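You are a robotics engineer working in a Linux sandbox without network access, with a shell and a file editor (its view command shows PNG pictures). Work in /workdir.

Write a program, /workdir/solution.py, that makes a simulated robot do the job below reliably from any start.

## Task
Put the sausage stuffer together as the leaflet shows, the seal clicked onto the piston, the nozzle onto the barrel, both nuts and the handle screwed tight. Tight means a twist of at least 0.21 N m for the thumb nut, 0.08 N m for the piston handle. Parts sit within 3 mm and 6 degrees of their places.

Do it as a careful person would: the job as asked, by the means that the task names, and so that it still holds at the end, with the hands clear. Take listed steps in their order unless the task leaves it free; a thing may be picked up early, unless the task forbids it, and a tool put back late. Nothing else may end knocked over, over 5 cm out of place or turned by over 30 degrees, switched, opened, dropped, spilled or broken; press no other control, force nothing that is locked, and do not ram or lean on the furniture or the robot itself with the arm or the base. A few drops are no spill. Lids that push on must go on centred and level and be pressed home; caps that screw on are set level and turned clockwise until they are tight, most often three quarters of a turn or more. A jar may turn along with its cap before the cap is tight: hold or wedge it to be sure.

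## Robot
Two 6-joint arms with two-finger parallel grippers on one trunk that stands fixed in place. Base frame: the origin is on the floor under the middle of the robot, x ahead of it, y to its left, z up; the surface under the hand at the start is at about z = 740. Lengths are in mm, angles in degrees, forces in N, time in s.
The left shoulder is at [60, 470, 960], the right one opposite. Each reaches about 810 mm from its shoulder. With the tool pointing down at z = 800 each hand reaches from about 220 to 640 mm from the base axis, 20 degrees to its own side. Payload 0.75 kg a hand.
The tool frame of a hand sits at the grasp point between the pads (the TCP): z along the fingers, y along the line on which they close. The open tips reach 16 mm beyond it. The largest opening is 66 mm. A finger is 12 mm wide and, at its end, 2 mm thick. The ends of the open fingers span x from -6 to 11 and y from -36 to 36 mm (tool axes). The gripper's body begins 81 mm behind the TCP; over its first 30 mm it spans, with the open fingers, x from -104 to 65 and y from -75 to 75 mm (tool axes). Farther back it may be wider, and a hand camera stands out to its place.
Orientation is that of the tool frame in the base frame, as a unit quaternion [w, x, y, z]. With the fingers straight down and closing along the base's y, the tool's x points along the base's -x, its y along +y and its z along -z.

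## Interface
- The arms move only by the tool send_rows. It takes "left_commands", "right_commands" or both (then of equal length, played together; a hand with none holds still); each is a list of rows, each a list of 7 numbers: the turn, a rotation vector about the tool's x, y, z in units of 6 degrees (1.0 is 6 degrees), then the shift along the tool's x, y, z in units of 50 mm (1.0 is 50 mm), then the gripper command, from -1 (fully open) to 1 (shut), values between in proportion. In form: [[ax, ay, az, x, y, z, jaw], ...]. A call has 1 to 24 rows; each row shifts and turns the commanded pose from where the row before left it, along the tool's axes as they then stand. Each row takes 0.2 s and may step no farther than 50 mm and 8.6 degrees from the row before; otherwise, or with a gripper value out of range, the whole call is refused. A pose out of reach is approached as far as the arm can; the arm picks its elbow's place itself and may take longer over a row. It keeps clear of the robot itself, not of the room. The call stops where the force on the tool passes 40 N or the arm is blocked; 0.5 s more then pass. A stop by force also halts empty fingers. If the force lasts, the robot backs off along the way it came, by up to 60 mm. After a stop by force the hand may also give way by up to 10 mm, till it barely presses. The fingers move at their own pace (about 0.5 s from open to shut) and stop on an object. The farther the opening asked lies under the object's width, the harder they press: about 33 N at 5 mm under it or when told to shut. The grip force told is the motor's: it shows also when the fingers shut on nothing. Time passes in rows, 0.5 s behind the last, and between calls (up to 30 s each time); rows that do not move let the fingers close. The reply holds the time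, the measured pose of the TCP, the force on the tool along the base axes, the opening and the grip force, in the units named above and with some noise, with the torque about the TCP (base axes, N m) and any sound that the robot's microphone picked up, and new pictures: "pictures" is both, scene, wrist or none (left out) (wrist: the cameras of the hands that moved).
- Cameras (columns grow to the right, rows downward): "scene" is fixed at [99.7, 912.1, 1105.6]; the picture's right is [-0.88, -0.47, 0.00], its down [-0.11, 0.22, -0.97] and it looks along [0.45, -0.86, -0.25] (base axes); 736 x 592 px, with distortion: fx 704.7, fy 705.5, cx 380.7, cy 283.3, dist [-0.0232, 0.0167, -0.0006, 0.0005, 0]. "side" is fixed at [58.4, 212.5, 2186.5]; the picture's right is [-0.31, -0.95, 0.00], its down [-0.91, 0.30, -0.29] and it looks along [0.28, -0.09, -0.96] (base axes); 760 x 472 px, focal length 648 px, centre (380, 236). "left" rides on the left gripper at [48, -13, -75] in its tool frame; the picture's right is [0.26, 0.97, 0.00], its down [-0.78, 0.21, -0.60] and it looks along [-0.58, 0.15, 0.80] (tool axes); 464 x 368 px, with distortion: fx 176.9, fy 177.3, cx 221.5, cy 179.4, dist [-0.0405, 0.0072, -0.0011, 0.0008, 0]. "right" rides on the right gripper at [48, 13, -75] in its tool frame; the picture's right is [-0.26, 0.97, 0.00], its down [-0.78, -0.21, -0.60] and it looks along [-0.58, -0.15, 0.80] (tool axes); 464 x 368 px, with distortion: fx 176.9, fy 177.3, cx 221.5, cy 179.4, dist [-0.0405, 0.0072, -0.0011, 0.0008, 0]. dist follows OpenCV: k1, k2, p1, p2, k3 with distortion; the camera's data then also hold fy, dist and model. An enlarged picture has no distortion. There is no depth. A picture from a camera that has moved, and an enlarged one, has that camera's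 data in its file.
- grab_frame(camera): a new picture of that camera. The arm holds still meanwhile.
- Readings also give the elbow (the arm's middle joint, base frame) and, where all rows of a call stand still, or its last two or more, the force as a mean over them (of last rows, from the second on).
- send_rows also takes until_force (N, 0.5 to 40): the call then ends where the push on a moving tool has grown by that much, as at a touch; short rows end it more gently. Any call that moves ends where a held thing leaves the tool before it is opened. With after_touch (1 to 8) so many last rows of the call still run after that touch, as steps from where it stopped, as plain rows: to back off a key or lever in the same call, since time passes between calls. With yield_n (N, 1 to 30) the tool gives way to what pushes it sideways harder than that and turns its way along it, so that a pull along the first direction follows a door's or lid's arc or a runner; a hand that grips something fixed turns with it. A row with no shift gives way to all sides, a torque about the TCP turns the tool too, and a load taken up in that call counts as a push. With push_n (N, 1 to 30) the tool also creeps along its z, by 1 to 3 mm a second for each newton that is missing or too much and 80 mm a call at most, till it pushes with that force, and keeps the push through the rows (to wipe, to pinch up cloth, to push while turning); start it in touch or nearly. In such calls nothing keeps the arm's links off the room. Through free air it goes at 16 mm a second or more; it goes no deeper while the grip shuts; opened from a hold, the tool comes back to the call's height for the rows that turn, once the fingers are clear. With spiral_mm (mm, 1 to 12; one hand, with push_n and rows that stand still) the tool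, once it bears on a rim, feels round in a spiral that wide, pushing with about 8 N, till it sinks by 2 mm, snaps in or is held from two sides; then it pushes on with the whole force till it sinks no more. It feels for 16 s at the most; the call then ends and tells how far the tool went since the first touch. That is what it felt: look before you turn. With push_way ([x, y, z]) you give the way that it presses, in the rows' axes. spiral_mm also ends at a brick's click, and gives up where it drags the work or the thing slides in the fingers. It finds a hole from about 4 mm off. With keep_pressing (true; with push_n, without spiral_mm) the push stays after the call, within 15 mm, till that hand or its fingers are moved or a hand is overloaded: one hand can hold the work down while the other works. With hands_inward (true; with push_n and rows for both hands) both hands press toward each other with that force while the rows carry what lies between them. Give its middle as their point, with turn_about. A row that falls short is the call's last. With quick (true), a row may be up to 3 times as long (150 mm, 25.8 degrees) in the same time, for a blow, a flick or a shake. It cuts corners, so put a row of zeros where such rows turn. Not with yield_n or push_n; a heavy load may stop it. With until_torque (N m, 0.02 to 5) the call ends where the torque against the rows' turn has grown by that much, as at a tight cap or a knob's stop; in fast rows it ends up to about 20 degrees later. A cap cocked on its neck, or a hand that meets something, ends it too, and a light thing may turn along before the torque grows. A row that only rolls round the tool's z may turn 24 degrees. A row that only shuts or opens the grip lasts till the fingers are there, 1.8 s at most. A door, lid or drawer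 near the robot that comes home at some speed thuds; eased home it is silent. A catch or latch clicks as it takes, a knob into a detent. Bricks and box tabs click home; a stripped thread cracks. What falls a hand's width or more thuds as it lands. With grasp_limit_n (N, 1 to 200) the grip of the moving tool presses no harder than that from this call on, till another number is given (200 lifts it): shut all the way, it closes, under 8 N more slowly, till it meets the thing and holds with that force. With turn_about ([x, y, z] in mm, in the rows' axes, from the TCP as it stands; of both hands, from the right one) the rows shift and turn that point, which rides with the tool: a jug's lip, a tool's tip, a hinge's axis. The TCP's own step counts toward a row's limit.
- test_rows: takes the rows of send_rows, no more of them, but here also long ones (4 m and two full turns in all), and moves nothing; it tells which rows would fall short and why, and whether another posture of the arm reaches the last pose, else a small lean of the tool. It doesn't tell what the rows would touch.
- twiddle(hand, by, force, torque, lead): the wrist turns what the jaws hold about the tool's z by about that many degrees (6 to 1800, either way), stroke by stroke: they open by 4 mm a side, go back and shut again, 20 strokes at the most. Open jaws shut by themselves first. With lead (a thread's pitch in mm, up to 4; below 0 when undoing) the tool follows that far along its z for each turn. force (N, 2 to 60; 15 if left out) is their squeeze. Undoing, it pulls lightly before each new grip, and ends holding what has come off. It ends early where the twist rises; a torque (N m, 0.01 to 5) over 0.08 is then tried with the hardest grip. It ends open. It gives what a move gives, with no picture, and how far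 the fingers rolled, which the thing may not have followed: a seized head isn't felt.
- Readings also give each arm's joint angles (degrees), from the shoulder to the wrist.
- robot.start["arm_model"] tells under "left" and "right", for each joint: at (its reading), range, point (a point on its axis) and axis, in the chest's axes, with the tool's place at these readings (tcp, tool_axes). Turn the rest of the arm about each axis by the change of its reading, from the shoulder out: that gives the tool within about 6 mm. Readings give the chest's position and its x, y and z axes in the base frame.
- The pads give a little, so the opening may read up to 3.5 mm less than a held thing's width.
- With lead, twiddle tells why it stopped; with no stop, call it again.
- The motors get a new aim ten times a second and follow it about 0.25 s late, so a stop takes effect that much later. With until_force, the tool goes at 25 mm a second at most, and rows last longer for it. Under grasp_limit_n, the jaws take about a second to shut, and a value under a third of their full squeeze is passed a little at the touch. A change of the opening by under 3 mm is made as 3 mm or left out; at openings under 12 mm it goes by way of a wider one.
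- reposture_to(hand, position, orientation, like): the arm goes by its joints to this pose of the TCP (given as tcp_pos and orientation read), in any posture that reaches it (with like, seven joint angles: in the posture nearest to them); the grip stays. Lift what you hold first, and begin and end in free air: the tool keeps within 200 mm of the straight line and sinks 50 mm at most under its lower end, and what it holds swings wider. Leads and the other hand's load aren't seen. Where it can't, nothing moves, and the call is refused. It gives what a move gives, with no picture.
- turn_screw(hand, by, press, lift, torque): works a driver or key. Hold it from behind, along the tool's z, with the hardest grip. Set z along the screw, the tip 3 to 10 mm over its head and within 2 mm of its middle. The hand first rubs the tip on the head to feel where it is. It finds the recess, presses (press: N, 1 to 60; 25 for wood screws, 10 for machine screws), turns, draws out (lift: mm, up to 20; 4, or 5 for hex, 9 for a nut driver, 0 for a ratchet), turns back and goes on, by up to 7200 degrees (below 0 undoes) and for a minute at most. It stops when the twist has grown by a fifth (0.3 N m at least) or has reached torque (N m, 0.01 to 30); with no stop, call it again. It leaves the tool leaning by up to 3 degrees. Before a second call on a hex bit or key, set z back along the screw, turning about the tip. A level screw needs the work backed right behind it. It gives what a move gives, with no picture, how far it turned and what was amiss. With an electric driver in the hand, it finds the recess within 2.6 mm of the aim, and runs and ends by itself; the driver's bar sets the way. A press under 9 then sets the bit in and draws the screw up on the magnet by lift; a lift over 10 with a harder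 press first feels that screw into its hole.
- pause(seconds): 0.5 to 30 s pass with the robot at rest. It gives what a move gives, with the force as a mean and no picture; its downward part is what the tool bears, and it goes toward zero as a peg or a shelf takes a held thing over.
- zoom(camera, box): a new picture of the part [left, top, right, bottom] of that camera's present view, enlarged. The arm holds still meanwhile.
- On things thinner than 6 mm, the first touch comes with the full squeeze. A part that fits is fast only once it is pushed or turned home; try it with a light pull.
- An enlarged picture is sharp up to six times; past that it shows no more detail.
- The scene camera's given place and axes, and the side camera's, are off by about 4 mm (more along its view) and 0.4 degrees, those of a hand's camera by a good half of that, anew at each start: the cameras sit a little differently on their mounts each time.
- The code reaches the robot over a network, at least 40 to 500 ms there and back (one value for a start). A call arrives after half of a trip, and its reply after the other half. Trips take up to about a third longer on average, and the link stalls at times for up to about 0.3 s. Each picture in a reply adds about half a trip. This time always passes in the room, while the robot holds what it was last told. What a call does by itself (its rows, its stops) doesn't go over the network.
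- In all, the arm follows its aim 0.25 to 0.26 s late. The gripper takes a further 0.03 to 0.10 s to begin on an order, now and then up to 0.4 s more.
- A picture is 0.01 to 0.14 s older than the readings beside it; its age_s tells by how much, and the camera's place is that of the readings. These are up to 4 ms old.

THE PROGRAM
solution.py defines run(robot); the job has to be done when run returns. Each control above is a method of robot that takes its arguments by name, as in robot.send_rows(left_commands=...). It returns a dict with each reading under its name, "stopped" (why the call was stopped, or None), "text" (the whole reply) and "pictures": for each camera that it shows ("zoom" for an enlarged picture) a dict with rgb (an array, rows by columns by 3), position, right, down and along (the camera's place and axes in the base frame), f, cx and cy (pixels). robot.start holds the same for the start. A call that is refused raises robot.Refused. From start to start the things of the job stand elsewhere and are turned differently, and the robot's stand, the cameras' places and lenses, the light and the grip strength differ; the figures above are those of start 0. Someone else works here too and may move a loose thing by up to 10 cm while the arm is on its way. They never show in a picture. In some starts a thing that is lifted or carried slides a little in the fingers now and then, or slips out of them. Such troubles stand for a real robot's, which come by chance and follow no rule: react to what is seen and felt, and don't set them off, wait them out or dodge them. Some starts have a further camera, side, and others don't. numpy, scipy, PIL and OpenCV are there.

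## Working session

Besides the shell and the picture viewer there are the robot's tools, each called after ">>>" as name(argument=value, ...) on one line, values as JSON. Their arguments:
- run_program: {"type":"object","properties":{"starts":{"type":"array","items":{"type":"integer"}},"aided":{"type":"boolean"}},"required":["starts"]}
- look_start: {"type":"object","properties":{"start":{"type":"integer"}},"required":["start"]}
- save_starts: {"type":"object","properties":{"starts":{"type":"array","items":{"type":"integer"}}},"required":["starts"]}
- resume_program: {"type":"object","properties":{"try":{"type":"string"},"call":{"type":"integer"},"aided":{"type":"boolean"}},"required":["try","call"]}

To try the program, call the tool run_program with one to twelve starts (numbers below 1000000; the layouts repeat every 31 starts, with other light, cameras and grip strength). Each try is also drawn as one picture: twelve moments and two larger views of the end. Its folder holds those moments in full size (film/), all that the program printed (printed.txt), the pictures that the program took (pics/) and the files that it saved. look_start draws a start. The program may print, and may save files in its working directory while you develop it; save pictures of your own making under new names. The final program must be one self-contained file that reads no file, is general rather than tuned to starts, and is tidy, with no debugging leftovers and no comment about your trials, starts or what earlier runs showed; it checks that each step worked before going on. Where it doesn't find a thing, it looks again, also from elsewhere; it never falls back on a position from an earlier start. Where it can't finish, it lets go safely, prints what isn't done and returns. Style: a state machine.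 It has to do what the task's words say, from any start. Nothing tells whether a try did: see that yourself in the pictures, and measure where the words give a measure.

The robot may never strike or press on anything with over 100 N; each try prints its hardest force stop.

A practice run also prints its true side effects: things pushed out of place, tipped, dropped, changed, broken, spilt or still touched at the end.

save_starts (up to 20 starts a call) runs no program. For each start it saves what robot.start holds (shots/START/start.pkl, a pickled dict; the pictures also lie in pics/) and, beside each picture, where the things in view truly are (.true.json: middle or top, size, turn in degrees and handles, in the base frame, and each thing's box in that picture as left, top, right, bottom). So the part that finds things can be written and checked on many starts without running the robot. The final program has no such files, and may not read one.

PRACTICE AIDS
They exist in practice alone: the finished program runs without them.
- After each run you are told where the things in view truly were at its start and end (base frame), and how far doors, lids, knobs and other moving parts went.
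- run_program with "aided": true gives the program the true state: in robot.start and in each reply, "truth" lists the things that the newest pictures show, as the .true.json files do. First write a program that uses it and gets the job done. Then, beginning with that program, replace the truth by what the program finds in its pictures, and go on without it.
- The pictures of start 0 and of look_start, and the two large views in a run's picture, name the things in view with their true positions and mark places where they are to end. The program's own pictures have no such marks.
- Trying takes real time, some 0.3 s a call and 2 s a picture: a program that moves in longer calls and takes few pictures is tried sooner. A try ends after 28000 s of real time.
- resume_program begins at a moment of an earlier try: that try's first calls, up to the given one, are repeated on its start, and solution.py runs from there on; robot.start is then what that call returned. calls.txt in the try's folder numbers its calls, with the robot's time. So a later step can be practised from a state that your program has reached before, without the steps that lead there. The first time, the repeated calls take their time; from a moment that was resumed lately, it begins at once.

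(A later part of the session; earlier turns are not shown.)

```bash
cd /workdir; cat src/arm.py src/parts.py
```

```text
from drag import *

# ------------------------------------------------------------- arm control

JOINT_GRAIN = np.array([0.03, 0.04, 0.05, 0.1, 0.08, 0.15])
STIFFNESS = np.array([84.0, 260.0, 185.0, 56.0, 80.0, 20.0])
HOME = {hand: tool_frame((310, 420 * side, 1070), 180 - 12 * side) for hand, side in SIDE.items()}


class Trouble(Exception):
    """A step did not go as planned. `dead_ends` are the hands and poses that had best not be tried again."""

    def __init__(self, why, *dead_ends):
        super().__init__(why)
        self.dead_ends = dead_ends


class NoWay(Trouble):
    """A move is out of reach or not clear."""


class Dropped(Trouble):
    """What a hand held has left it."""


def friction(q):
    """How far each aim has to lead its joint before it slides; the shoulder's grows with the reach."""
    reach = 306 * math.sin(math.radians(q[1] + 11)) + 300 * math.sin(math.radians(q[1] + q[2]))
    return np.array([0.3, 0.16 + 0.00105 * reach, 0.36, 0.1, 0.12, 0.22])


def read_pose(reply, hand):
    w, x, y, z = reply[hand + "_orientation"]
    return frame(reply[hand + "_tcp_pos"], Rotation.from_quat([x, y, z, w]).as_matrix())


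class Arm:
    """One arm. Each joint sticks until its aim leads it by `sag`, give or take its friction (degrees)."""

    def __init__(self, rig, hand):
        self.rig, self.world, self.hand = rig, rig.world, hand
        start = rig.robot.start
        self.aim = read_pose(start, hand)
        self.camera_offset = start["pictures"][hand]["position"] - (self.aim @ CAMERA_MOUNT[hand])[:3, 3]
        self.sag = np.zeros(6)
        self.note(start)
        self.width, self.holding, self.held_width = WIDEST, None, 0.0

    def note(self, reply):
        hand = self.hand
        angles = np.delete(reply[hand + "_joint angles"], 2)
        exact = inverse(hand, read_pose(reply, hand), angles)
        self.q = angles if exact is None or abs(exact - angles).max() > 1 else exact
        self.force = np.array(reply.get(hand + "_mean force", reply[hand + "_contact_force"]))
        self.torque = np.array(reply[hand + "_ft_torque"])
        self.opening = self.world.openings[hand] = reply[hand + "_opening"]
        self.world.move_joints(hand, self.q)

    def note_picture(self, picture):
        q = inverse(self.hand, frame(-self.camera_offset) @ picture.stated @ inv(CAMERA_MOUNT[self.hand]), self.q)
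        if q is not None:
            self.world.move_joints(self.hand, q)

    @property
    def pose(self):
        return self.world.tool(self.hand, self.q)

    @property
    def load(self):
        return self.world.group(self.hand)

    @property
    def is_free(self):
        return not self.holding and self.world.screwing != self.hand

    @property
    def lag(self):
        aimed = inverse(self.hand, self.aim, self.q)
        return self.sag if aimed is None else wrap(aimed - self.q)

    def lead(self, q, force, torque=(0, 0, 0)):
        """How far the aims have to lead the joints for the tool to exert a force (N) and a torque (N m)."""
        J = jacobian(self.hand, q)
        return np.degrees(np.degrees(J[:3].T) @ force / 1000 + J[3:].T @ torque) / STIFFNESS

    def lose_aim(self):
        self.aim = forward(self.hand, self.q + self.sag - self.lead(self.q, self.force, self.torque))

    def rows(self, aims):
        """Rows that lead the aim through the given poses, none of them too long."""
        rows = []
        for goal in aims:
            start, (distance, angle) = self.aim, gap(self.aim, goal)
            rolling = distance < 0.01 and start[:3, 2] @ goal[:3, 2] > 1 - 1e-9
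            count = int(max(distance / 48, angle / (23.9 if rolling else 8.3))) + 1
            for k in range(count):
                aim = blend(start, goal, (k + 1) / count)
                step = np.round(untwist(inv(self.aim) @ aim), 5)
                step[:5] *= not rolling
                rows.append([*(step[3:] / 6), *(step[:3] / 50), 1 - 2 * self.width / WIDEST])
                self.aim = self.aim @ twist(step)
        return [[float(x) for x in row] for row in rows]

    def play(self, aims, **options):
        """Send the aim through poses (as the motors read them). Returns whether all were played."""
        rows = self.rows(aims)
        for k in range(0, len(rows), 24):
            reply = self.rig.call("send_rows", **{self.hand + "_commands": rows[k:k + 24]}, **options)
            halted = reply["stopped"] or "out of reach" in reply["text"]
            if "pose is now the measured one" in reply["text"]:
                self.aim = read_pose(reply, self.hand)
            elif halted or "push_n" in options:
                self.lose_aim()
            if self.holding and ("left the tool" in str(reply["stopped"]) or self.opening < self.held_width / 2 - 1):
                name, self.holding = self.holding, None
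                self.world.forget(name)
                raise Dropped(f"the {name} slipped out of the {self.hand} hand")
            if halted:
                return False
        return True

    def follow(self, path, forces=None, rest=1, **options):
        """Lead the joints along a path, each aimed beyond its friction in the way that it has to go.
        `forces` are what the tool is to exert at each of its points."""
        before, reached, pulled, aims = self.q, self.q, np.zeros(6), []
        travel = abs(np.array(path) - before).max(0)
        for k, q in enumerate(path):
            moving = abs(q - reached) > JOINT_GRAIN
            pulled = np.where(moving, np.sign(q - reached), pulled)
            reached = np.where(moving, q, reached)
            lead = self.sag + pulled * friction(q) + (0 if forces is None else self.lead(q, forces[k]))
            aims.append(forward(self.hand, reached + lead))
        done = self.play(aims + aims[-1:] * rest, **options)
        if done and forces is None:
            error = self.lag - self.sag
            moved = (travel > 0.8) | ((self.q - before) * pulled > 0.05)
            sliding = (pulled != 0) & (moved | (error * pulled > friction(q)))
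            error -= np.where(sliding, pulled * friction(q), np.clip(error, -friction(q), friction(q)))
            self.sag += (0.9 if travel.max() > 4 else 0.5) * error
        return done

    def solve(self, T, near=None):
        q = self.world.solve(self.hand, T, self.q if near is None else near)
        if q is None or (q < JOINT_LOW).any() or (q > JOINT_HIGH).any():
            raise NoWay(f"the {self.hand} arm can't reach", (self.hand, T))
        return q

    def line(self, goal, step):
        """The joint path that takes the fingers straight to a pose."""
        start, path = self.pose, [self.q]
        distance, angle = gap(start, goal)
        count = int(max(distance / step, angle / min(7, step / 2.5))) + 1
        for k in range(count):
            path.append(self.solve(blend(start, goal, (k + 1) / count), path[-1]))
        return path[1:]

    def claim(self, path):
        """Have the other arm, if it is free, get out of the way of a path. Returns the path."""
        room, other = Room(self.world, self.hand, things=False), self.rig.arms[OTHER[self.hand]]
        if other.is_free and min(room.clearance(q, self.opening, self.load) for q in path) < 3:
            other.make_way()
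        return path

    def glide(self, goal, step=12, **options):
        path = self.claim(self.line(goal, step))
        if len(path) > 1:
            path.insert(-1, 0.25 * path[-2] + 0.75 * path[-1])
        return self.follow(path, **options)

    def settle(self, goal, tolerance=0.6, point=(0, 0, 0), loose=(0, 0, 0), tries=7):
        """Bring a point of the hand to its place within the tolerance (mm); twice that along `loose`."""
        for k in range(tries):
            error = apply(goal, point) - apply(self.pose, point)
            axes = rz(bearing(goal[:3, 3] - shoulder(self.hand)))[:3, :3]
            judged = (error - 0.6 * (error @ loose) * np.array(loose)) @ axes
            if gap(self.pose, goal)[1] > 0.5 + 0.4 * tolerance:
                self.glide(goal)
            elif np.linalg.norm(judged) > tolerance * (1 + 0.6 * k / tries):
                self.glide(frame(axes @ np.where(abs(judged) > tolerance / 2, error @ axes, 0)) @ self.pose)
            else:
                break

    def push(self, goal, force=(0, 0, 0), step=4):
        """Go straight towards a pose that lies in touch with something, and press on by a force there."""
        path = self.claim(self.line(goal, step))
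        ramp = np.linspace(0, 1, int(np.linalg.norm(force) / 2.5) + 2)[1:]
        forces = [np.zeros(3)] * (len(path) - 1) + [share * np.array(force) for share in ramp]
        return self.follow(path + path[-1:] * (len(ramp) - 1), forces, 2)

    def travel(self, goal, opening=None):
        """Go to a pose of the fingers by a way that is clear. They are opened only where there is room."""
        room, near = Room(self.world, self.hand), self.world.postures(self.hand, goal)
        if opening is not None:
            if opening > self.opening + 3 and room.finger_room(self.pose, opening) < 8:
                self.make_way()
            self.width = opening
        q = self.solve(goal, None if np.isnan(near).any() else near)
        for _ in range(3):
            path = route(room, self.q, q, max(self.width, self.opening), self.load)
            if path is None:
                break
            path = [self.q] + path
            if self.follow([0.6 * path[0] + 0.4 * path[1], *path[1:-1], 0.3 * path[-2] + 0.7 * path[-1], path[-1]]):
                return
            if self.rig.reply["stopped"]:
                raise Trouble(f"the {self.hand} arm was stopped on its way: {self.rig.reply['stopped']}")
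        raise NoWay(f"no clear way for the {self.hand} arm", (self.hand, goal))

    @property
    def is_parked(self):
        return gap(self.pose, HOME[self.hand])[0] < 60

    def make_way(self):
        """Try to park. Returns whether the arm has moved there."""
        if self.is_parked or self.world.screwing == self.hand:
            return False
        try:
            self.travel(HOME[self.hand])
        except NoWay:
            return False
        return True

    def jaws(self, width, **options):
        self.width = float(np.clip(width, 0, WIDEST))
        self.play([self.aim], **options)

    def grip(self, force):
        self.jaws(0, grasp_limit_n=force)
        self.jaws(0)

    def roll(self, angle, step=23.0, **options):
        """Turn the last joint alone: clockwise, seen from behind the fingers."""
        count = int(abs(angle) / step) + 1
        return self.play([self.aim @ rz(angle * (k + 1) / count) for k in range(count)], **options)
from shapes import *

# ------------------------------------------------------------------- parts

TABLE, TRAY_FLOOR = 740.0, 744.0
FEET, PLATE, CUP_FLOOR, CUP_TOP = 4.0, 18.0, 19.0, 52.0
POST_Y, POST_SHOULDER, STUD_TOP = 75.0, 150.0, 172.0
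OUTLET_Z, COLLAR_X, SPIGOT_X, BARREL_TOP = 22.0, 55.0, 74.0, 110.0
FLANGE, HUB_TOP, ROD_TOP, PISTON_TOP = 8.0, 20.0, 175.0, 184.0
BRIDGE_THICKNESS, NUT_SEAT = 14.0, 164.0


def base_mesh():
    """Origin on the table under the cup; x out of the slot, y along the posts."""
    section = ((40.8, PLATE), (40.8, CUP_TOP), (47.2, CUP_TOP), (47.2, PLATE))
    cup = np.array([[r * heading(a + s * (360 - 2 * a)) + z * UP
                     for r, z in section for a in [np.degrees(np.arcsin(11.9 / r))]]
                    for s in np.linspace(0, 1, 45)])
    cup = np.array([np.tile(cup[0].mean(0), (4, 1)), *cup, np.tile(cup[-1].mean(0), (4, 1))])
    edge = oblong(62.5, 100, 19.5)
    post = [(0, PLATE), (8, PLATE), (8, POST_SHOULDER), (3.9, POST_SHOULDER),
            (3.9, STUD_TOP - 1), (2.9, STUD_TOP), (0, STUD_TOP)]
    return Mesh((extrude([(edge, FEET), (edge, PLATE - 1), (oblong(61.5, 99, 18.5), PLATE)]), RED), (cup, RED),
                *[(revolve(post, 24, shift(y=y)), STEEL) for y in (POST_Y, -POST_Y)])


def barrel_mesh():
    """Origin in the middle of its bottom; x along the outlet."""
    body = [(0, 0), (40, 0), (40, 108), (42.5, 108), (42.5, BARREL_TOP), (37.9, BARREL_TOP), (37.9, 4), (0, 4)]
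    outlet = [(11, 39), (11, 50), (14.5, 50), (14.5, COLLAR_X), (11, COLLAR_X), (11, SPIGOT_X - 1.2),
              (9.8, SPIGOT_X), (7.9, SPIGOT_X), (7.9, 40), (0, 40)]
    return Mesh((revolve(body), STEEL), (revolve(outlet, 24, shift(z=OUTLET_Z) @ ry(90)), STEEL))


def nozzle_mesh():
    """Origin in the wide mouth; x towards the thin end."""
    wall = [(11.3, 0), (15, 0), (15, 26), (9.5, 40), (7.5, 100), (6.1, 100), (6.1, 40), (11.3, 26), (11.3, 0)]
    return Mesh((revolve(wall, 32, ry(90)), WHITE))


def piston_mesh():
    """Origin in the middle of its face; x towards a corner of the six-sided rod."""
    head = [(0, 0), (34, 0), (36, 2), (36, FLANGE), (29, FLANGE), (29, HUB_TOP - 1.5), (27.5, HUB_TOP), (0, HUB_TOP)]
    rod = [(0, HUB_TOP), (8, HUB_TOP), (8, ROD_TOP), (0, ROD_TOP)]
    stud = [(3.9, ROD_TOP), (3.9, PISTON_TOP - 1), (2.9, PISTON_TOP), (0, PISTON_TOP)]
    return Mesh((revolve(head), WHITE), (revolve(rod, 6), STEEL), (revolve(stud, 16), STEEL))


def seal_mesh():
    return Mesh((revolve([(29.3, 0), (35.5, 0), (36.5, 1), (36.5, 11), (35.5, 12), (29.3, 12), (29.3, 0)]), RED))


def bridge_mesh():
    """Origin under the middle hole; y along its length."""
    edge, top = oblong(17, 93, 16.5), BRIDGE_THICKNESS
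    holes = [(revolve([(r + 0.01, top), (r, top), (r, top - 1)], 24, shift(y=y)), STEEL)
             for r, y in ((8.9, 0), (4.9, POST_Y), (4.9, -POST_Y))]
    return Mesh((extrude([(edge, 0), (edge, top)]), RED), *holes)


def nut_mesh():
    """Origin under the thread; x towards one of the six lobes."""
    lobes = np.array([(15 + np.cos(np.radians(6 * a))) * heading(a)[:2] for a in np.arange(0, 360, 7.5)])
    return Mesh((revolve([(0, 0), (10, 0), (10, 7)], 24), STEEL),
                (extrude([(lobes, 7), (lobes, 18), (lobes / 2, 19.7)]), BLACK))


def handle_mesh():
    """Origin under the thread; x along the bar."""
    bar = [(0, -50), (6, -50), (8.5, -47.5), (8.5, 47.5), (6, 50), (0, 50)]
    return Mesh((revolve([(0, 0), (13, 0), (13, 28), (11, 30), (0, 30)], 32), BLACK),
                (revolve(bar, 24, shift(z=20) @ ry(90)), BLACK))


def tray_rings(levels):
    return extrude([(oblong(160 - inset, 140 - inset, 20 - inset), z) for inset, z in levels])


# Sections of a finger: z, least and greatest x, inner and outer y.
FINGER = np.array([(-76, -20.5, 20.5, 8.5, 27.5), (-57, -20.5, 20.5, 7.5, 27.5), (-55, -24.8, 24.9, 7.3, 27.5),
                   (-50, -28, 28.2, 7.2, 27.3), (-46.8, -27.3, 26.4, 6.65, 26.5), (-36.2, -23.1, 17.6, 5.5, 24.9),
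                   (-28, -19.7, 16.2, 4.6, 21.8), (16, -1.7, 8.4, -0.3, 1.36)])
TIP_X, TIP_Z, WIDEST = 2.5, 16.0, 66.0


def finger_mesh(side):
    def loft(sections):
        return extrude([(rectangle(x0, x1, *sorted((side * y0, side * y1))), z) for z, x0, x1, y0, y1 in sections])
    return Mesh((loft(FINGER[:-2]), HIDDEN), (loft(FINGER[-3:]), STEEL))


MESH = {"base": base_mesh(), "barrel": barrel_mesh(), "nozzle": nozzle_mesh(), "piston": piston_mesh(),
        "seal": seal_mesh(), "bridge": bridge_mesh(), "nut": nut_mesh(), "handle": handle_mesh(),
        "tray": Mesh((tray_rings([(0.5, 0), (0, 8), (1.5, 10), (3.5, 10), (5, 4)]), STEEL))}
RIM_MESH = Mesh((tray_rings([(-1, 0), (-1, 11), (6, 11), (6, 3)])[1:-1], HIDDEN))
FINGER_MESH = {side: finger_mesh(side) for side in (1, -1)}


def gripper_mesh(hand):
    y = -12.6 * (1 if hand == "left" else -1)
    blocks = [block(-23, 23, -76, 76, -101, -76), block(-38, 25, -22, 22, -200, -101),
              block(25, 65, y - 12, y + 12, -100, -80), block(-72, -38, -22, 22, -140, -112),
              block(-23.5, 23.5, -24, 24, -14, 14, shift(-88, 0, -121) @ ry(27))]
    return Mesh(*[(rings, HIDDEN) for rings in blocks])


GRIPPER_MESH = {hand: gripper_mesh(hand) for hand in SIDE}
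LINK_MESH = Mesh((block(-28, 28, -28, 28, -30, 330), HIDDEN))


def kind_of(name):
    return name.split()[-1]


def fingers(opening):
    return [(FINGER_MESH[side], shift(y=side * opening / 2)) for side in (1, -1)]
```

```bash
cd /workdir; cat src/plan.py
```

```text
from route import *

# ------------------------------------------------- grasps, rests and joints

Grasp = namedtuple("Grasp", "pose width opening cost")
Rest = namedtuple("Rest", "pose period")
Joint = namedtuple("Joint", "target seats out entry precision span mating")
Move = namedtuple("Move", "cost hand grasp way")


def pinch(p, camera_side, lean=0.0, depth=0.0):
    """The tool frame whose pads meet at p, `depth` beyond the TCP."""
    return tool_frame(p, camera_side, lean) @ shift(-1.5 - 0.11 * depth, 0, -depth)


def nip(p, camera_side, lean):
    """The tool frame whose fingertips have their lowest corner at p."""
    return tool_frame(p, camera_side, lean) @ shift(-TIP_X - 8 * np.sign(lean), 0, -TIP_Z)


def post_grasps(y):
    return [Grasp(pinch((0, y, 64), side, lean, 6), 16, 34, 0) for side in range(0, 360, 15) for lean in (55, 68, -50)]


def wall_grasps(leans):
    rim = (39.5, 0, BARREL_TOP - 10)
    return [Grasp(rz(around) @ pinch(rim, side, lean), 3 + (lean / 24) ** 2, 26, (lean / 20) ** 2)
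            for around in range(0, 360, 15) for side in (90, -90) for lean in leans]


# The grasps, in a part's own frame, in which it can be fitted.
GRASPS = {
    "barrel": wall_grasps(range(-30, 31, 15)),
    "nozzle": [Grasp(rx(roll) @ pinch((47, 0, 0), side, sign * lean, depth), 18.5, 40,
                     (roll / 25) ** 2 + ((lean - 20) / 40) ** 2 + (depth - 5) / 5)
               for side, sign in ((0, 1), (180, -1)) for roll in range(-30, 31, 15)
               for lean in range(-15, 61, 15) for depth in (5, 10)],
    "seal": [Grasp(rz(around) @ nip((32.9, -2 * np.sign(side * lean), 5), side, lean), 7, 24, 0)
             for around in range(0, 360, 20) for side in (90, -90) for lean in (54, -44)],
    "piston": [Grasp(pinch((0, 0, 160), side, lean, 3), 16, 40, (lean / 45) ** 2)
               for side in range(0, 360, 20) for lean in (0, 20, 40, 60, 75, -20, -40)],
    "bridge": [Grasp(nip((0, y, 2.5), side, lean), 34, 56, (lean / 25) ** 2 + (y / 20) ** 2)
               for y in (0, 20, -20) for side in (90, -90) for lean in range(-30, 46, 15)],
    "nut": [Grasp(tool_frame((0, 0, z), side), 28.5, opening, cost + (z - 20) / 4)
            for side in range(30, 360, 60) for z in (20, 25) for opening, cost in ((48, 0), (38, 1.5))],
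    "handle": [Grasp(tool_frame((0, 0, 24), side), 26, opening, cost)
               for side in (0, 180) for opening, cost in ((46, 0), (36, 1.5))],
}
# Further grasps, good for moving a part to another place or onto another side.
SPARE_GRASPS = {
    "barrel": wall_grasps((-45, 45)), "bridge": [],
    "nozzle": [Grasp(rx(roll) @ pinch((x, 0, 0), side, lean, 10), width, width + 16, 1 + (roll / 25) ** 2)
               for x, width in ((14, 30), (64, 17.5), (80, 16.5)) for roll in (-20, 0, 20)
               for side in (0, 180) for lean in (-25, 0, 25)],
    "seal": [Grasp(rz(around) @ nip((32.9, 0, 3), side, lean), 7, 24, 0)
             for around in range(0, 360, 30) for side in (90, -90) for lean in (0, 25)],
    "piston": [Grasp(pinch((0, 0, z), side, lean, 8), 16, 36, 1)
               for z in (60, 110) for side in range(0, 360, 20) for lean in (40, 60, 80, -40, -60)],
    "nut": [Grasp(pinch((0, 0, z), side, lean, 11), width, 44, cost + abs(12.5 - z) / 3)
            for first, width, cost in ((30, 28.5, 0), (0, 31.5, 1)) for side in range(first, 360, 60)
            for z in (15, 12.5, 9.5) for lean in range(-180, 180, 15)],
    "handle": [Grasp(pinch((0, 0, 17), side, lean, 6), 26, 44, (lean / 50) ** 2)
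               for side in (0, 180) for lean in (20, 40, 55, -20, -40)]
    + [Grasp(shift(x, 0, 20) @ rx(roll) @ pinch((0, 0, 0), side, lean, depth), 17, opening, 1.5 + (depth > 9))
       for x in (28, -28) for roll in range(-180, 180, 15) for side in (0, 180) for lean in (0, 30, -30)
       for depth, opening in ((8, 34), (13, 24))],
}
# Grasps that will do for sliding the barrel, but not for lifting it.
OUTLET_GRASPS = [Grasp(shift(68, 0, OUTLET_Z) @ rx(roll) @ pinch((0, 0, 0), side, lean, depth), 22, opening, depth / 8)
                 for roll in range(0, 360, 15) for side in (0, 180) for lean in (0, 15, -15)
                 for depth, opening in ((8, 38), (12, 32))]
# Grasps for the seal where it lies askew on the piston's head.
ASKEW_GRASPS = [Grasp(rz(around) @ nip((32.9, -2 * np.sign(side * lean), z), side, lean), 7, opening, cost + z / 2)
                for around in range(0, 360, 15) for side in (90, -90) for lean in (70, 54, 38, -28, -44, -60)
                for z in (4, 6.5) for opening, cost in ((22, 0), (16, 1))]
PRESS_GAP = 6.0
SEAL_PRESSES = [Grasp(nip((0, 0, 12 + PRESS_GAP), side, lean), 64, 64, 0)
                for side in range(0, 360, 10) for lean in (54, -48)]


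def lying(kind, R, period=360):
    """The rest of a part that is turned by R, with its middle over the origin."""
    x, y, _ = apply(R, MESH[kind].middle)
    return Rest(shift(-x, -y, -apply(R, MESH[kind].triangles)[..., 2].min()) @ R, period)


# How a part can lie on a level surface, the usual way first, and the turn after which it looks the same.
RESTS = {
    "base": [Rest(np.eye(4), 360)],
    "tray": [Rest(rz(105), 180)],
    "barrel": [Rest(np.eye(4), 360), *[lying("barrel", ry(88.7) @ rz(roll)) for roll in (66, -66)],
               lying("barrel", rx(180))],
    "nozzle": [lying("nozzle", ry(5.8)), Rest(shift(-50, 0, 20), 360)],
    "seal": [Rest(np.eye(4), 1), lying("seal", ry(19))],
    "piston": [Rest(np.eye(4), 60), lying("piston", ry(100))],
    "bridge": [Rest(np.eye(4), 180)],
    "nut": [Rest(np.eye(4), 60), *[lying("nut", ry(tilt) @ rz(30)) for tilt in (90, 58)], lying("nut", rx(180), 60)],
    "handle": [Rest(np.eye(4), 180), lying("handle", rx(90)), lying("handle", rx(180), 180)],
}


def turned(seat, step):
    return [seat @ rz(angle) for angle in range(0, 360, step)]


# Where each part belongs: its seats in the target, the way out of them, how far out it first meets
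# the target, how well it has to be lined up there, the size of the view for that, and what it may touch.
JOINTS = {
    "barrel": Joint("base", [shift(z=CUP_FLOOR)], UP, 33, (0.4, 0.4, 0.8, 0.4, 0.4, 0.6), 70, ["base"]),
    "nozzle": Joint("barrel", [shift(COLLAR_X, 0, OUTLET_Z) @ rx(roll) for roll in range(-75, 76, 15)],
                    heading(0), 19, (0.6, 0.3, 0.3, 99, 0.6, 0.6), 55, ["base", "barrel"]),
    "seal": Joint("piston", turned(shift(z=17), 20), UP, 170, (1, 1, 1.5, 1.5, 1.5, 99), 55, ["piston"]),
    "piston": Joint("barrel", turned(shift(z=4), 15), UP, 106, (0.5, 0.5, 1, 0.5, 0.5, 99), 55, ["barrel", "base"]),
    "bridge": Joint("base", turned(shift(z=POST_SHOULDER), 180), UP, 57, (0.5, 0.5, 1, 0.5, 0.5, 0.4), 95,
                    ["base", "piston"]),
    "nut": Joint("base", [seat for y in (POST_Y, -POST_Y) for seat in turned(shift(0, y, NUT_SEAT), 20)],
                 UP, 8, (0.3, 0.3, 0.6, 1, 1, 99), 35, ["base", "bridge"]),
    "handle": Joint("piston", turned(shift(z=ROD_TOP), 20), UP, 9, (0.3, 0.3, 0.6, 1, 1, 99), 50, ["piston"]),
}
NUTS = ("first nut", "second nut")
LOOSE_PARTS = ("barrel", "nozzle", "seal", "piston", "bridge", *NUTS, "handle")
HOVER, BACK_OFF, RELAY_COST = 16.0, 45.0, 6.0
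GRIPPER_CORNERS = np.array([(x, y, z) for x, half, z in ((-5, 8, 16), (10, 8, 16), (-23, 76, -76), (23, 76, -76),
                                                         (-100, 24, -100), (65, 20, -76)) for y in (half, -half)])


def is_mounted(world, name):
    return name in world.parts and world.parents[name] == JOINTS[kind_of(name)].target


def free_seats(world, name):
    joint = JOINTS[kind_of(name)]
    taken = [world.locals[nut][:3, 3] for nut in NUTS if name in NUTS and nut != name and is_mounted(world, nut)]
    return [seat for seat in joint.seats if all(np.linalg.norm(seat[:3, 3] - p) > 30 for p in taken)]


def rank(T):
    """0 for a part that is the right way up, 1 on its side, 2 upside down."""
    return round(tilt_of(T) / 90)


class Planner:
    """Chooses hands, grasps and places, for the world as it stands or as it might."""

    def __init__(self, world):
        self.world = world
        self.rooms = {hand: Room(world, hand, other_arm=False, table_weight=4) for hand in SIDE}

    def effort(self, hand, poses):
        """The strain of poses of a hand, and more for those that leave the arm nothing in reserve
        or are like one that it has lately failed to get to. It is endless for those in the table."""
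        q = self.world.postures(hand, poses)
        lowest = (poses[..., 2, :3] @ GRIPPER_CORNERS.T).min(-1) + poses[..., 2, 3]
        cost = np.where(lowest > TABLE, strain(q) + (np.fmax(42 - q[..., 2], 0) / 3) ** 2, np.inf)
        for T in [T for failed, T in self.world.dead_ends if failed == hand]:
            off = poses - T
            cost = cost + 5 * ((np.linalg.norm(off[..., :3, 3], axis=-1) < 150)
                               & (np.linalg.norm(off[..., :3, :3], axis=(-1, -2)) < 0.55))
        return cost

    def clearance(self, hand, poses, opening, load=(), mating=(), least=40.0, floor=1.0):
        for T, q in zip(poses, self.world.postures(hand, poses)):
            if least > floor:
                least = min(least, self.rooms[hand].clearance(q, opening, load, [*mating, "table"], T, floor))
        return least

    def choose(self, name, ways, grasps, mating=(), hands=tuple(SIDE), extra=0.0, back_off=BACK_OFF):
        """The easiest move of a part, or None. Each way lists the poses that the part has to take."""
        world, at, ways, options = self.world, self.world.pose(name), np.array(ways), []
        if not len(ways):
            return None
        G = np.array([g.pose for g in grasps]).reshape(-1, 1, 4, 4)
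        approach = at @ G @ [shift(z=-back) for back in (0, back_off / 2, back_off)]
        for hand in hands:
            taking = self.effort(hand, approach).max(1)
            usable = np.flatnonzero(np.isfinite(taking))
            costs = self.effort(hand, ways @ G[usable, None]).max(2, initial=0) + extra
            for g, row in zip(usable, costs + taking[usable, None]):
                options += [(row[w] + grasps[g].cost, hand, g, w) for w in np.argsort(row)[:12] if np.isfinite(row[w])]
        spare, best, group = {}, None, world.group(name)
        for cost, hand, g, w in sorted(options)[:2000]:
            if best is not None and cost > best.cost - 0.4:
                break
            grasp = grasps[g]
            if (hand, g) not in spare:
                closing = [self.rooms[hand].finger_room(approach[g, 0], width, [part for part, _ in group])
                           for width in np.arange(grasp.width, grasp.opening, 6)]
                spare[hand, g] = self.clearance(hand, approach[g], grasp.opening, least=min(closing, default=40))
            if spare[hand, g] > 1:
                load = [(part, inv(grasp.pose) @ local) for part, local in group]
                least = self.clearance(hand, ways[w, ::-1] @ grasp.pose, grasp.width + 7, load, mating, spare[hand, g])
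                cost += (max(9 - least, 0) / 4) ** 2
                if least > 1 and (best is None or cost < best.cost):
                    best = Move(cost, hand, grasp, ways[w])
        return best

    def take(self, name, grasps, hands=tuple(SIDE), back_off=BACK_OFF):
        """The easiest way of merely taking hold of a part, or None."""
        return self.choose(name, np.zeros((1, 0, 4, 4)), grasps, hands=hands, back_off=back_off)

    def onward(self, hand, ways, mating=(), extra=0.0):
        """The easiest of some ways for the part that a hand holds, or None."""
        load, opening = self.world.group(hand), self.world.openings[hand] + 7
        held = next(local for part, local in load if self.world.parents[part] == hand)
        costs, options = self.effort(hand, ways @ inv(held)).max(1) + extra, []
        for w in np.argsort(costs)[:min(60, np.isfinite(costs).sum())]:
            if not options or costs[w] < min(options)[0]:
                least = self.clearance(hand, ways[w, ::-1] @ inv(held), opening, load, mating, floor=-2)
                options += [(costs[w] + (max(9 - least, 0) / 4) ** 2, w)] if least > -2 else []
        return ways[min(options)[1]] if options else None

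    def ways_in(self, name):
        joint = JOINTS[kind_of(name)]
        steps = np.linspace(joint.entry + HOVER, 0, 2 + joint.entry // 60)
        target, seats = self.world.pose(joint.target), free_seats(self.world, name)
        return np.array([[target @ frame(x * joint.out) @ seat for x in steps] for seat in seats])

    def direct(self, name):
        """The move that brings a part from where it lies into its seat, or None."""
        return self.choose(name, self.ways_in(name), GRASPS[kind_of(name)], JOINTS[kind_of(name)].mating)

    def spots(self, name, any_way_up=False):
        """Free places on the table and the trays for a part: upright, or on its side if it is upside down now."""
        world, kind, scatter, count = self.world, kind_of(name), np.random.default_rng(0), 6000
        low, high = work_area(world)
        rests = np.array([rest.pose for rest in RESTS[kind][:1 if kind in ("nozzle", "seal") else 2]])
        if not any_way_up:
            rests = rests[-1:] if rank(world.pose(name)) == 2 else rests[:1]
        places = twists(scatter.uniform((max(low[0], 215), low[1], 0, 0, 0, -180), (*high, 0, 0, 0, 180), (count, 6)))
        places[:, 2, 3] = np.minimum(floor_height(world, places[:, :3, 3]), TRAY_FLOOR)
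        alike = [T for rest in rests for T in turned(rest, max(RESTS[kind][0].period, 60))]
        poses = places @ scatter.choice(alike, count)
        X = scatter.permutation(PART_POINTS[kind])[:30] @ poses[:, :3, :3].transpose(0, 2, 1) + poses[:, None, :3, 3]
        X[..., 2] = np.minimum(X[..., 2], TABLE + 9)
        room = self.rooms["left"].gaps(X.reshape(-1, 3), ["table", *[part for part, _ in world.group(name)]])
        inside = ((X[..., :2] > low) & (X[..., :2] < high)).all((1, 2))
        return poses[inside & (room.reshape(count, -1).min(1) > 10)]

    def put_aside(self, name, spots, extra):
        """The easiest move of a part to one of the spots, each with an extra cost."""
        reach = [np.maximum(np.linalg.norm(spots[:, :3, 3] - shoulder(hand), axis=1),
                            np.linalg.norm(self.world.pose(name)[:3, 3] - shoulder(hand))) for hand in SIDE]
        guess = extra + (np.maximum(np.min(reach, 0) - 630, 0) / 50) ** 2 + 1000 * (np.min(reach, 0) > 790)
        order = np.argsort(guess)[:min(250, np.isfinite(extra).sum())]
        ways = np.stack([shift(z=30) @ spots[order], spots[order]], 1)
        return self.choose(name, ways, GRASPS[kind_of(name)] + SPARE_GRASPS[kind_of(name)], extra=extra[order])

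    def prospects(self, name, poses):
        """For each pose of a part: about how hard it is to fit from there, and how remote it is otherwise."""
        grasps = GRASPS[kind_of(name)]
        G, onward, remote = np.array([g.pose for g in grasps]), [], []
        ranks = np.array([rank(T) for T in poses])
        for hand in SIDE:
            giving = self.effort(hand, self.ways_in(name) @ G[:, None, None]).max(2).min(1)
            giving += [g.cost for g in grasps]
            best = np.argsort(giving)[:24]
            onward.append((self.effort(hand, poses[:, None] @ G[best]) + giving[best]).min(1))
            remote.append(giving.min() + np.maximum(np.linalg.norm(poses[:, :3, 3] - shoulder(hand), axis=1), 450) / 15)
        return np.where(ranks == 0, np.min(onward, 0), np.inf), np.min(remote, 0) + 30 * ranks

    def moves(self, name, relays=3, aside=None, spots=None):
        """The moves that bring a part into its seat, by way of other places if need be; none if there is no way.
        With `aside`, the planner of the world in which the first move is made, that one is to one of `spots`."""
        direct = None if aside else self.direct(name)
        found = [[direct]] if direct else []
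        if relays and (not direct or direct.cost > RELAY_COST + 4):
            spots = self.spots(name) if spots is None else spots
            onward, remote = self.prospects(name, np.r_[spots, [self.world.pose(name)]])
            nearer = np.where((remote < remote[-1] - 4) | bool(aside), remote, np.inf)
            tries = [(onward[:-1], 0)] * 4 + [(nearer[:-1], relays - 1)] * 3 * (not direct and relays > 1)
            for extra, further in tries:
                move = (aside or self).put_aside(name, spots, extra)
                if move:
                    off = np.linalg.norm(spots - move.way[-1], axis=(1, 2))
                    rest = Planner(self.world.imagine(name, move.way[-1])).moves(name, further)
                    if rest:
                        found.append([move._replace(cost=move.cost - extra[off.argmin()] + RELAY_COST), *rest])
                        break
                    extra[off < 30] = np.inf
                else:
                    extra[:] = np.inf
        return min(found, key=lambda moves: sum(move.cost for move in moves), default=[])

    def swivel(self):
        """The move that slides the lying barrel round to where it can be taken by its mouth, or None."""
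        room, at, (low, high) = self.rooms["left"], self.world.pose("barrel"), work_area(self.world)
        middle, ways, costs = apply(at, (0, 0, BARREL_TOP / 2)), [], []

        def spare(T):
            X = apply(T, PART_POINTS["barrel"])
            return min(room.nearest(X, ["table", "barrel"]), (X[:, :2] - low).min(), (high - X[:, :2]).min())

        least = min(spare(at) - 1, 3)
        for course in [length * heading(side) for length in (30, 80, 140) for side in range(0, 360, 45)]:
            for angle in range(-150, 151, 30):
                way = [frame(s * course) @ about(middle, rz(s * angle)) @ at for s in np.arange(1, 8) / 7]
                move = (all(spare(T) > least for T in way)
                        and Planner(self.world.imagine("barrel", way[-1])).take("barrel", GRASPS["barrel"]))
                if move:
                    ways.append(way)
                    costs.append(move.cost + abs(angle) / 90 + np.linalg.norm(course) / 100)
        return self.choose("barrel", ways, OUTLET_GRASPS, room.names, extra=np.array(costs))
```

```bash
cd /workdir; cat src/harness.py; cat t18.py; grep -n "NUT" runs/067_start2012/log.txt | head
```

```text
from dev import *
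import rig as R, os, builtins, sys
from job import *
import job as J, traceback
os.makedirs('ov',exist_ok=True)
LOG=open('log.txt','a')
def say(*a): print(*a,file=LOG,flush=True)
STATE={'n':0,'calls':0,'wrench':[]}
def fmt(T): return '(%.1f %.1f %.1f | yaw %.1f tilt %.1f)'%(*T[:3,3],yaw_of(T),tilt_of(T))
def _read(self,picture,camera,names,slack=None,_o=R.Rig.read):
    W=self.world; fits=[]; of=World.fit
    def fit(w,p,c,n):
        T0=w.relative(n,c)[0]; f=of(w,p,c,n); fits.append((n,f,untwist(inv(T0)@f.pose),w.screens(c,n))); return f
    World.fit=fit
    try: seen=_o(self,picture,camera,names,slack)
    finally: World.fit=of
    tries=Counter(x[0] for x in fits)
    fits=[max([x for x in fits if x[0]==n],key=lambda x:(seen.get(n) is x[1],x[1].score)) for n in tries]
    STATE['n']+=1
    say('  pic %d %s f=%.0f:'%(STATE['n'],camera,picture.f),'; '.join('%s%s %.2f n%d s%.1f w%.0f %s'%(n+'*'*(tries[n]>2),'' if n in seen else ' REJECT',f.score,f.count,f.surprise,f.spread,' '.join('%.1f'%x for x in d)) for n,f,d,_ in fits))
    from see import Outline
    im=(255*(picture.rgb[:,:,::-1]/255.)**.75).astype(np.uint8).copy()
    for n,f,_,scr in fits:
        o=Outline(picture,W.meshes(n),f.pose,scr,spacing=6)
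        if len(o):
            for p in o.project(f.pose)[0]: cv2.circle(im,tuple(int(x) for x in p*16),12,(0,255,0) if n in seen else (255,0,255),-1,cv2.LINE_AA,4)
    cv2.imwrite('ov/%03d.jpg'%STATE['n'],im)
    return seen
R.Rig.read=_read
def _call(self,control,_o=R.Rig.call,**k):
    r=_o(self,control,**k); STATE['calls']+=1
    for t in r.get('truth',[]): STATE.setdefault('truth',{})[t['name']]=t
    extra=[l for l in r['text'].split('\n') if not l.startswith(('clock','left_','right_','left joints','right joints','chest','stops so far','picture','truth')) and l.strip()]
    if control!='zoom' and (r['stopped'] or extra): say('  call',STATE['calls'],control,r['stopped'],' / '.join(extra)[:400])
    return r
R.Rig.call=_call
def _zoom(self,camera,box=None,_o=R.Rig.zoom):
    STATE['calls']+=1; return _o(self,camera,box)
R.Rig.zoom=_zoom
def seed(job,start):
    W=job.world; tr=truth(start)
    for n,ts in tr.items():
        if n not in NAME: continue
        k=NAME[n]; ts=sorted([t for t in ts if t['centre'][0]<560 or k!='tray'],key=lambda t:-t['centre'][1])
        for i,t in enumerate(ts):
            name=k if k not in('nut','tray') else (('left ','right ') if k=='tray' else ('first ','second '))[i if len(ts)>1 else int(t['centre'][1]<0)]+k
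            T=true_pose(t)
            if k=='tray': T[2,3]=740
            W.put(name,T,(3,3,.3,.3,.3,3))
def save(job,tag):
    robot=job.robot; job.robot=None
    pickle.dump((job,STATE),open('state_%s.pkl'%tag,'wb')); job.robot=robot
    say('SAVED',tag,'at call',STATE['calls'])
def load(robot,path):
    job,st=pickle.load(open(path,'rb')); job.robot=robot; STATE.update(st); return job
def status(job,hand,tag=''):
    a=job.arms[hand]; say(tag,'tool',fmt(a.pose),'open %.1f'%a.opening,'F',np.round(a.force,1),'M',a.torque,'call',STATE['calls'])
def rel(job,name,other,tag=''):
    h=[h for h in SIDE if job.world.rides_on(name,h)]
    say(tag,name,'in',other,fmt(job.world.relative(name,other)[0]),'sd',np.round(job.world.doubt(name,other),1),'F',np.round(job.arms[h[0]].force,1) if h else '','call',STATE['calls'])
def inhand(job,hand,name,grasp): say('in hand',untwist(job.world.relative(name,hand)[0]@grasp.pose),job.world.doubt(name,hand),'open',job.arms[hand].opening)


import find as F
def draw_fit(picture,W,camera,name,f,ok):
    STATE['n']+=1
    im=(255*(picture.rgb[:,:,::-1]/255.)**.75).astype(np.uint8).copy()
    o=Outline(picture,W.meshes(name),f.pose,W.screens(camera+' camera',name),spacing=6)
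    if len(o):
        for p in o.project(f.pose)[0]: cv2.circle(im,tuple(int(x) for x in p*16),12,(0,255,0) if ok else (255,0,255),-1,cv2.LINE_AA,4)
    cv2.imwrite('ov/%03d.jpg'%STATE['n'],im)
def _try(self,picture,camera,name,rest,T,step,slack,_o=F.Finder.try_pose):
    f=_o(self,picture,camera,name,rest,T,step,slack)
    draw_fit(picture,self.world,camera,name,f,f.score>SURE)
    say('  pic %d try %s %s tilt%.0f %s f=%.0f score %.2f n%d s%.1f'%(STATE['n'],camera,name,tilt_of(rest.pose),'level' if slack[2]<1 else 'lean',picture.f,f.score,f.count,f.surprise),fmt(self.world.pose(camera+' camera')@f.pose))
    return f
F.Finder.try_pose=_try
def _sweep(world,picture,camera,name,area,rests,_o=F.sweep):
    t=time.time(); found,step=_o(world,picture,camera,name,area,rests)
    out=[]
    for s,r,T in found:
        if len(out)<3 and all(gap(T,U)[0]>40 for _,U in out): out.append((s,T))
    STATE['n']+=1; im=(255*(picture.rgb[:,:,::-1]/255.)**.75).astype(np.uint8).copy()
    im[abs(picture.field(0)[0])==0]//=2
    for (s,T),c in zip(out,((0,255,0),(0,255,255),(0,0,255))):
        T=inv(world.pose(camera+' camera'))@T; o=Outline(picture,world.meshes(name),T,spacing=4)
        if len(o):
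            for p in o.project(T)[0]: cv2.circle(im,tuple(int(x) for x in p*16),10,c,-1,cv2.LINE_AA,4)
    cv2.imwrite('ov/%03d.jpg'%STATE['n'],im)
    say('  pic %d sweep %s %s f=%.0f step %.1f %.1fs:'%(STATE['n'],camera,name,picture.f,step,time.time()-t),'; '.join('%.2f (%.0f %.0f)'%(s,*T[:2,3]) for s,T in out))
    return found,step
F.sweep=_sweep
def compare(job,s):
    L=pickle.load(open('/workdir/layouts.pkl','rb'))[s%31] if isinstance(s,int) else s
    W=job.world; out=[]
    for name in ['base',*TRAYS,*LOOSE_PARTS]:
        if name not in W.parts: out.append(name+' MISSING'); continue
        k=kind_of(name); T=W.pose(name); ts=[true_pose(t) for n,v in L.items() if NAME.get(n)==k for t in v]
        U=min(ts,key=lambda U:gap(U,T)[0]); per=RESTS[k][0].period; dy=(yaw_of(T)-yaw_of(U)+per/2)%per-per/2
        out.append('%s%s %s y%.0f t%.0f'%('BAD ' if np.linalg.norm(T[:2,3]-U[:2,3])>14 else '',name,np.round(T[:3,3]-U[:3,3]).astype(int),dy,tilt_of(T)))
    say('COMPARE',' | '.join(out))
def which_layout(job):
    L=pickle.load(open('/workdir/layouts.pkl','rb')); p=job.robot.start['pictures']['scene']['position']
    return min(range(31),key=lambda k:gap(true_pose(L[k]['stuffer base'][0]),job.world.pose('base'))[0]+gap(true_pose(L[k]['stuffer base'][0]),job.world.pose('base'))[1])


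def _facing(picture,group,T,screens,beyond,_o=F.facing):
    a=_o(picture,group,T,screens,beyond); say('  pic facing',a); return a
F.facing=R.facing=_facing
def wrap_method(cls,name,before=None,after=None):
    o=getattr(cls,name)
    def w(self,*a,**k):
        if before: before(self,*a,**k)
        r=o(self,*a,**k)
        if after: after(self,r,*a,**k)
        return r
    w.__name__=name; setattr(cls,name,w)
def ins(s,tag): say(' ',tag,s.name,'h %.1f'%s.height,fmt(inv(s.seat)@s.world.relative(s.name,s.joint.target)[0]),'F',np.round(s.arm.force,1),'open %.1f'%s.arm.opening,'call',STATE['calls'])
wrap_method(Insertion,'push',after=lambda s,r,*a,**k: ins(s,'push%s'%(a,)))
wrap_method(Insertion,'line_up',after=lambda s,r,*a,**k: ins(s,'lined up sd%s'%np.round(s.world.doubt(s.name,s.joint.target),1)))
wrap_method(Insertion,'start_thread',after=lambda s,r,*a,**k: ins(s,'started'))
wrap_method(Hands,'reach_for',before=lambda s,n,m: say(' REACH',n,m.hand,'cost %.1f'%m.cost,'lean %.0f'%(180-tilt_of(s.world.pose(n)@m.grasp.pose)),fmt(s.world.pose(n)),'to',fmt(m.way[-1]) if len(m.way) else '','call',STATE['calls']),after=lambda s,r,n,m: status(s,m.hand,'  gripped'))
wrap_method(Hands,'put_down',before=lambda s,h,T: say(' PUT',h,fmt(T)))
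wrap_method(Hands,'drag',after=lambda s,r,d: say(' DRAGGED',fmt(s.world.pose('base')),'planned',fmt(d.move.way[-1])))
wrap_method(Job,'is_seated',after=lambda s,r,n: say(' SEATED',n,r,np.round(misfit(s.world,n),1),fmt(s.world.locals[n])))
wrap_method(Job,'see_seal',after=lambda s,r: say(' SEAL',fmt(s.world.locals['seal'])))
wrap_method(Screwing,'regrip',after=lambda s,r,*a: say('  regrip h %.1f wound %.0f open %.1f'%(s.height,s.wound,s.arm.opening),fmt(s.world.locals[s.name]),'off',np.round(s.arm.pose[:3,3]-s.world.pose(s.name)[:3,3],1),'call',STATE['calls']))
wrap_method(Arm,'roll',after=lambda s,r,a,*x,**k: a>0 and say('   roll %.0f'%a,r,'q5 %.0f'%s.q[5],'M %.2f'%s.torque[2],'F',np.round(s.force,1),'open %.1f'%s.opening))
def _print(*a):
    builtins.print(*a)
    if a and a[0]=='planning again:':
        t=a[1]; say(' SHUN',t,[(h,fmt(T)) for h,T in t.dead_ends],' > '.join(f.name for f in traceback.extract_tb(t.__traceback__) if f.name!='w'),'call',STATE['calls'])
J.print=_print
def _trouble(s,state,t):
    say('TROUBLE',state,repr(t),'call',STATE['calls'])
    if not isinstance(t,Trouble): say(traceback.format_exc())
    else: say('   at',' > '.join(f.name for f in traceback.extract_tb(t.__traceback__) if f.name!='w'))
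wrap_method(Job,'after_trouble',before=_trouble)
def _played(s,r,aims,**k):
    if 'mean force' in s.rig.reply['text'] and not s.rig.reply['stopped']: STATE['wrench'].append((s.hand,s.q,s.lag-s.sag,s.force,s.torque))
    if 'out of reach' in s.rig.reply['text']: say('   SHORT q',np.round(s.q),'aims',[np.round(inverses(s.hand,a)) for a in aims[::max(1,len(aims)//8)]])
wrap_method(Arm,'play',after=_played)
T0=time.time()
def drive(job,state='SURVEY',stop=(),most=99):
    """Run with a saved state before each step; stop before the given states."""
    plain=job.states
    def hook(k):
        def go():
            job.states=plain; save(job,'%d'%STATE['calls']); job.states=hooked
            say('STATE',k,'clock %.0f real %.0f'%(job.reply['clock'],time.time()-T0))
            if k in stop or sum(job.troubles.values())>most: return 'END'
            return plain[k]()
        return go
    hooked={k:hook(k) for k in plain}; job.states=hooked
    job.run(state); say('END done',sorted(job.done),'clock %.0f real %.0f'%(job.reply['clock'],time.time()-T0))

DROPS={}
def plan_drops(robot,count,names=None):
    rng=np.random.default_rng(int(abs(sum(robot.start['left_tcp_pos'])*10+sum(robot.start['pictures']['scene']['position'])*1000)))
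    for n in rng.permutation(names or list(LOOSE_PARTS))[:count]: DROPS[str(n)]=rng.uniform(.15,.8)
    say('DROPS',DROPS)
def _follow(self,path,forces=None,rest=1,_o=Arm.follow,**k):
    n=self.holding
    if n in DROPS and sys._getframe(1).f_code.co_name=='travel':
        P=np.array([forward(self.hand,q)[:3,3] for q in path]); d=np.linalg.norm(P[:,:2]-P[0,:2],axis=1)
        if d[-1]>80:
            i=int(np.argmax(d>DROPS.pop(n)*d[-1]))
            _o(self,path[:i+1],None,0); say('DROPPING',n,fmt(self.world.pose(n)),'call',STATE['calls'])
            self.holding=None; self.jaws(self.opening+25); self.jaws(0); self.world.forget(n)
            raise Dropped('the %s was let fall'%n)
    return _o(self,path,forces,rest,**k)
Arm.follow=_follow
wrap_method(Arm,'make_way',after=lambda s,r: r and say('  MADE WAY',s.hand,' > '.join(f.name for f in traceback.extract_stack()[-7:-2] if f.name!='w')))
wrap_method(Job,'recover',after=lambda s,r: say(' RECOVERED',r,'; '.join(n+fmt(s.world.pose(n)) for n in s.todo if n in s.world.parts and (tilt_of(s.world.pose(n))>3 or n==s.todo[0]))))
import sys; sys.path.insert(0,'/workdir/src')
import os; os.makedirs('/tmp/off',exist_ok=True); os.chdir('/tmp/off')
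from harness import *
def why(room,q,opening,load=()):
    T=room.world.tool(room.hand,q); f=FINGER_POINTS+[0,opening/2,0]; j=chain(room.hand,q)[1]
    out=[]
    sets=[('fing',apply(T,np.r_[f,f*[1,-1,1]]),0),('body',apply(T,BODY_POINTS[room.hand]),2),('arm',np.r_[np.linspace(j[2],j[3],9),np.linspace(j[3],apply(T,(0,0,-150)),3)],40)]+[(n,apply(T@l,PART_POINTS[kind_of(n)]),0) for n,l in load]
    for n,p,m in sets:
        d=room.distances(p).min(1)-m+1000*np.isin(room.names,[a for a,_ in load]); out.append('%s:%s %.0f'%(n,room.names[d.argmin()],d.min()))
    return ' '.join(out)
def show(job,hand,goal,opening=None):
    W=job.world; a=job.arms[hand]; room=Room(W,hand); q=W.solve(hand,goal,W.postures(hand,goal)); opening=max(opening or 0,a.opening)
    print(hand,fmt(a.pose),np.round(a.q),why(room,a.q,opening,a.load)); print(' ->',fmt(goal),np.round(q),why(room,q,opening,a.load))
    for r in (40,90,150):
        for q0 in (a.q,q):
            h=lifted(hand,q0,r); print('  lift',r,None if h is None else (np.round(h),np.round([room.clearance(x,opening,a.load) for x in between(hand,q0,h)])))
    print('route',route(room,a.q,q,opening,a.load) is not None)
def ld(p): return pickle.load(open('/workdir/runs/'+p+'.pkl','rb'))[0]
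home=lambda hand: tool_frame((310, 420 * SIDE[hand], 1070), 180 - 12 * SIDE[hand])
if __name__=='__main__':
    j=ld('038_start2/state_68'); m=Planner(j.world).direct('barrel'); show(j,'left',j.world.pose('barrel')@m.grasp.pose@shift(z=-110),26)
    j=ld('038_start2/state_158'); m=Planner(j.world).direct('seal'); show(j,'right',j.world.pose('seal')@m.grasp.pose@shift(z=-110),26);show(j,'right',j.world.pose('seal')@m.grasp.pose@shift(z=-45),26)
    j=ld('038_start4/state_51'); show(j,'right',home('right'))
    j=ld('038_start4/state_232'); P=Planner(j.world); w=P.onward('left',P.ways_in('nozzle'),['base','barrel']); show(j,'left',w[0]@inv(j.world.locals['nozzle']))
311:STATE NUT clock 590 real 1131
341:TROUBLE NUT Trouble('the first nut is not on its stud') call 440
416: RECOVERED NUT first nut(275.3 178.4 755.6 | yaw -64.1 tilt 90.7)
418:STATE NUT clock 756 real 1474
419:TROUBLE NUT OutOfReach("the first nut can't be brought to its place") call 468
497: RECOVERED NUT first nut(274.5 177.7 755.2 | yaw -70.6 tilt 85.6)
499:STATE NUT clock 783 real 1516
500:TROUBLE NUT OutOfReach("the first nut can't be brought to its place") call 485
505:STATE NUT clock 783 real 1549
506:TROUBLE NUT OutOfReach("the first nut can't be brought to its place") call 485
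```

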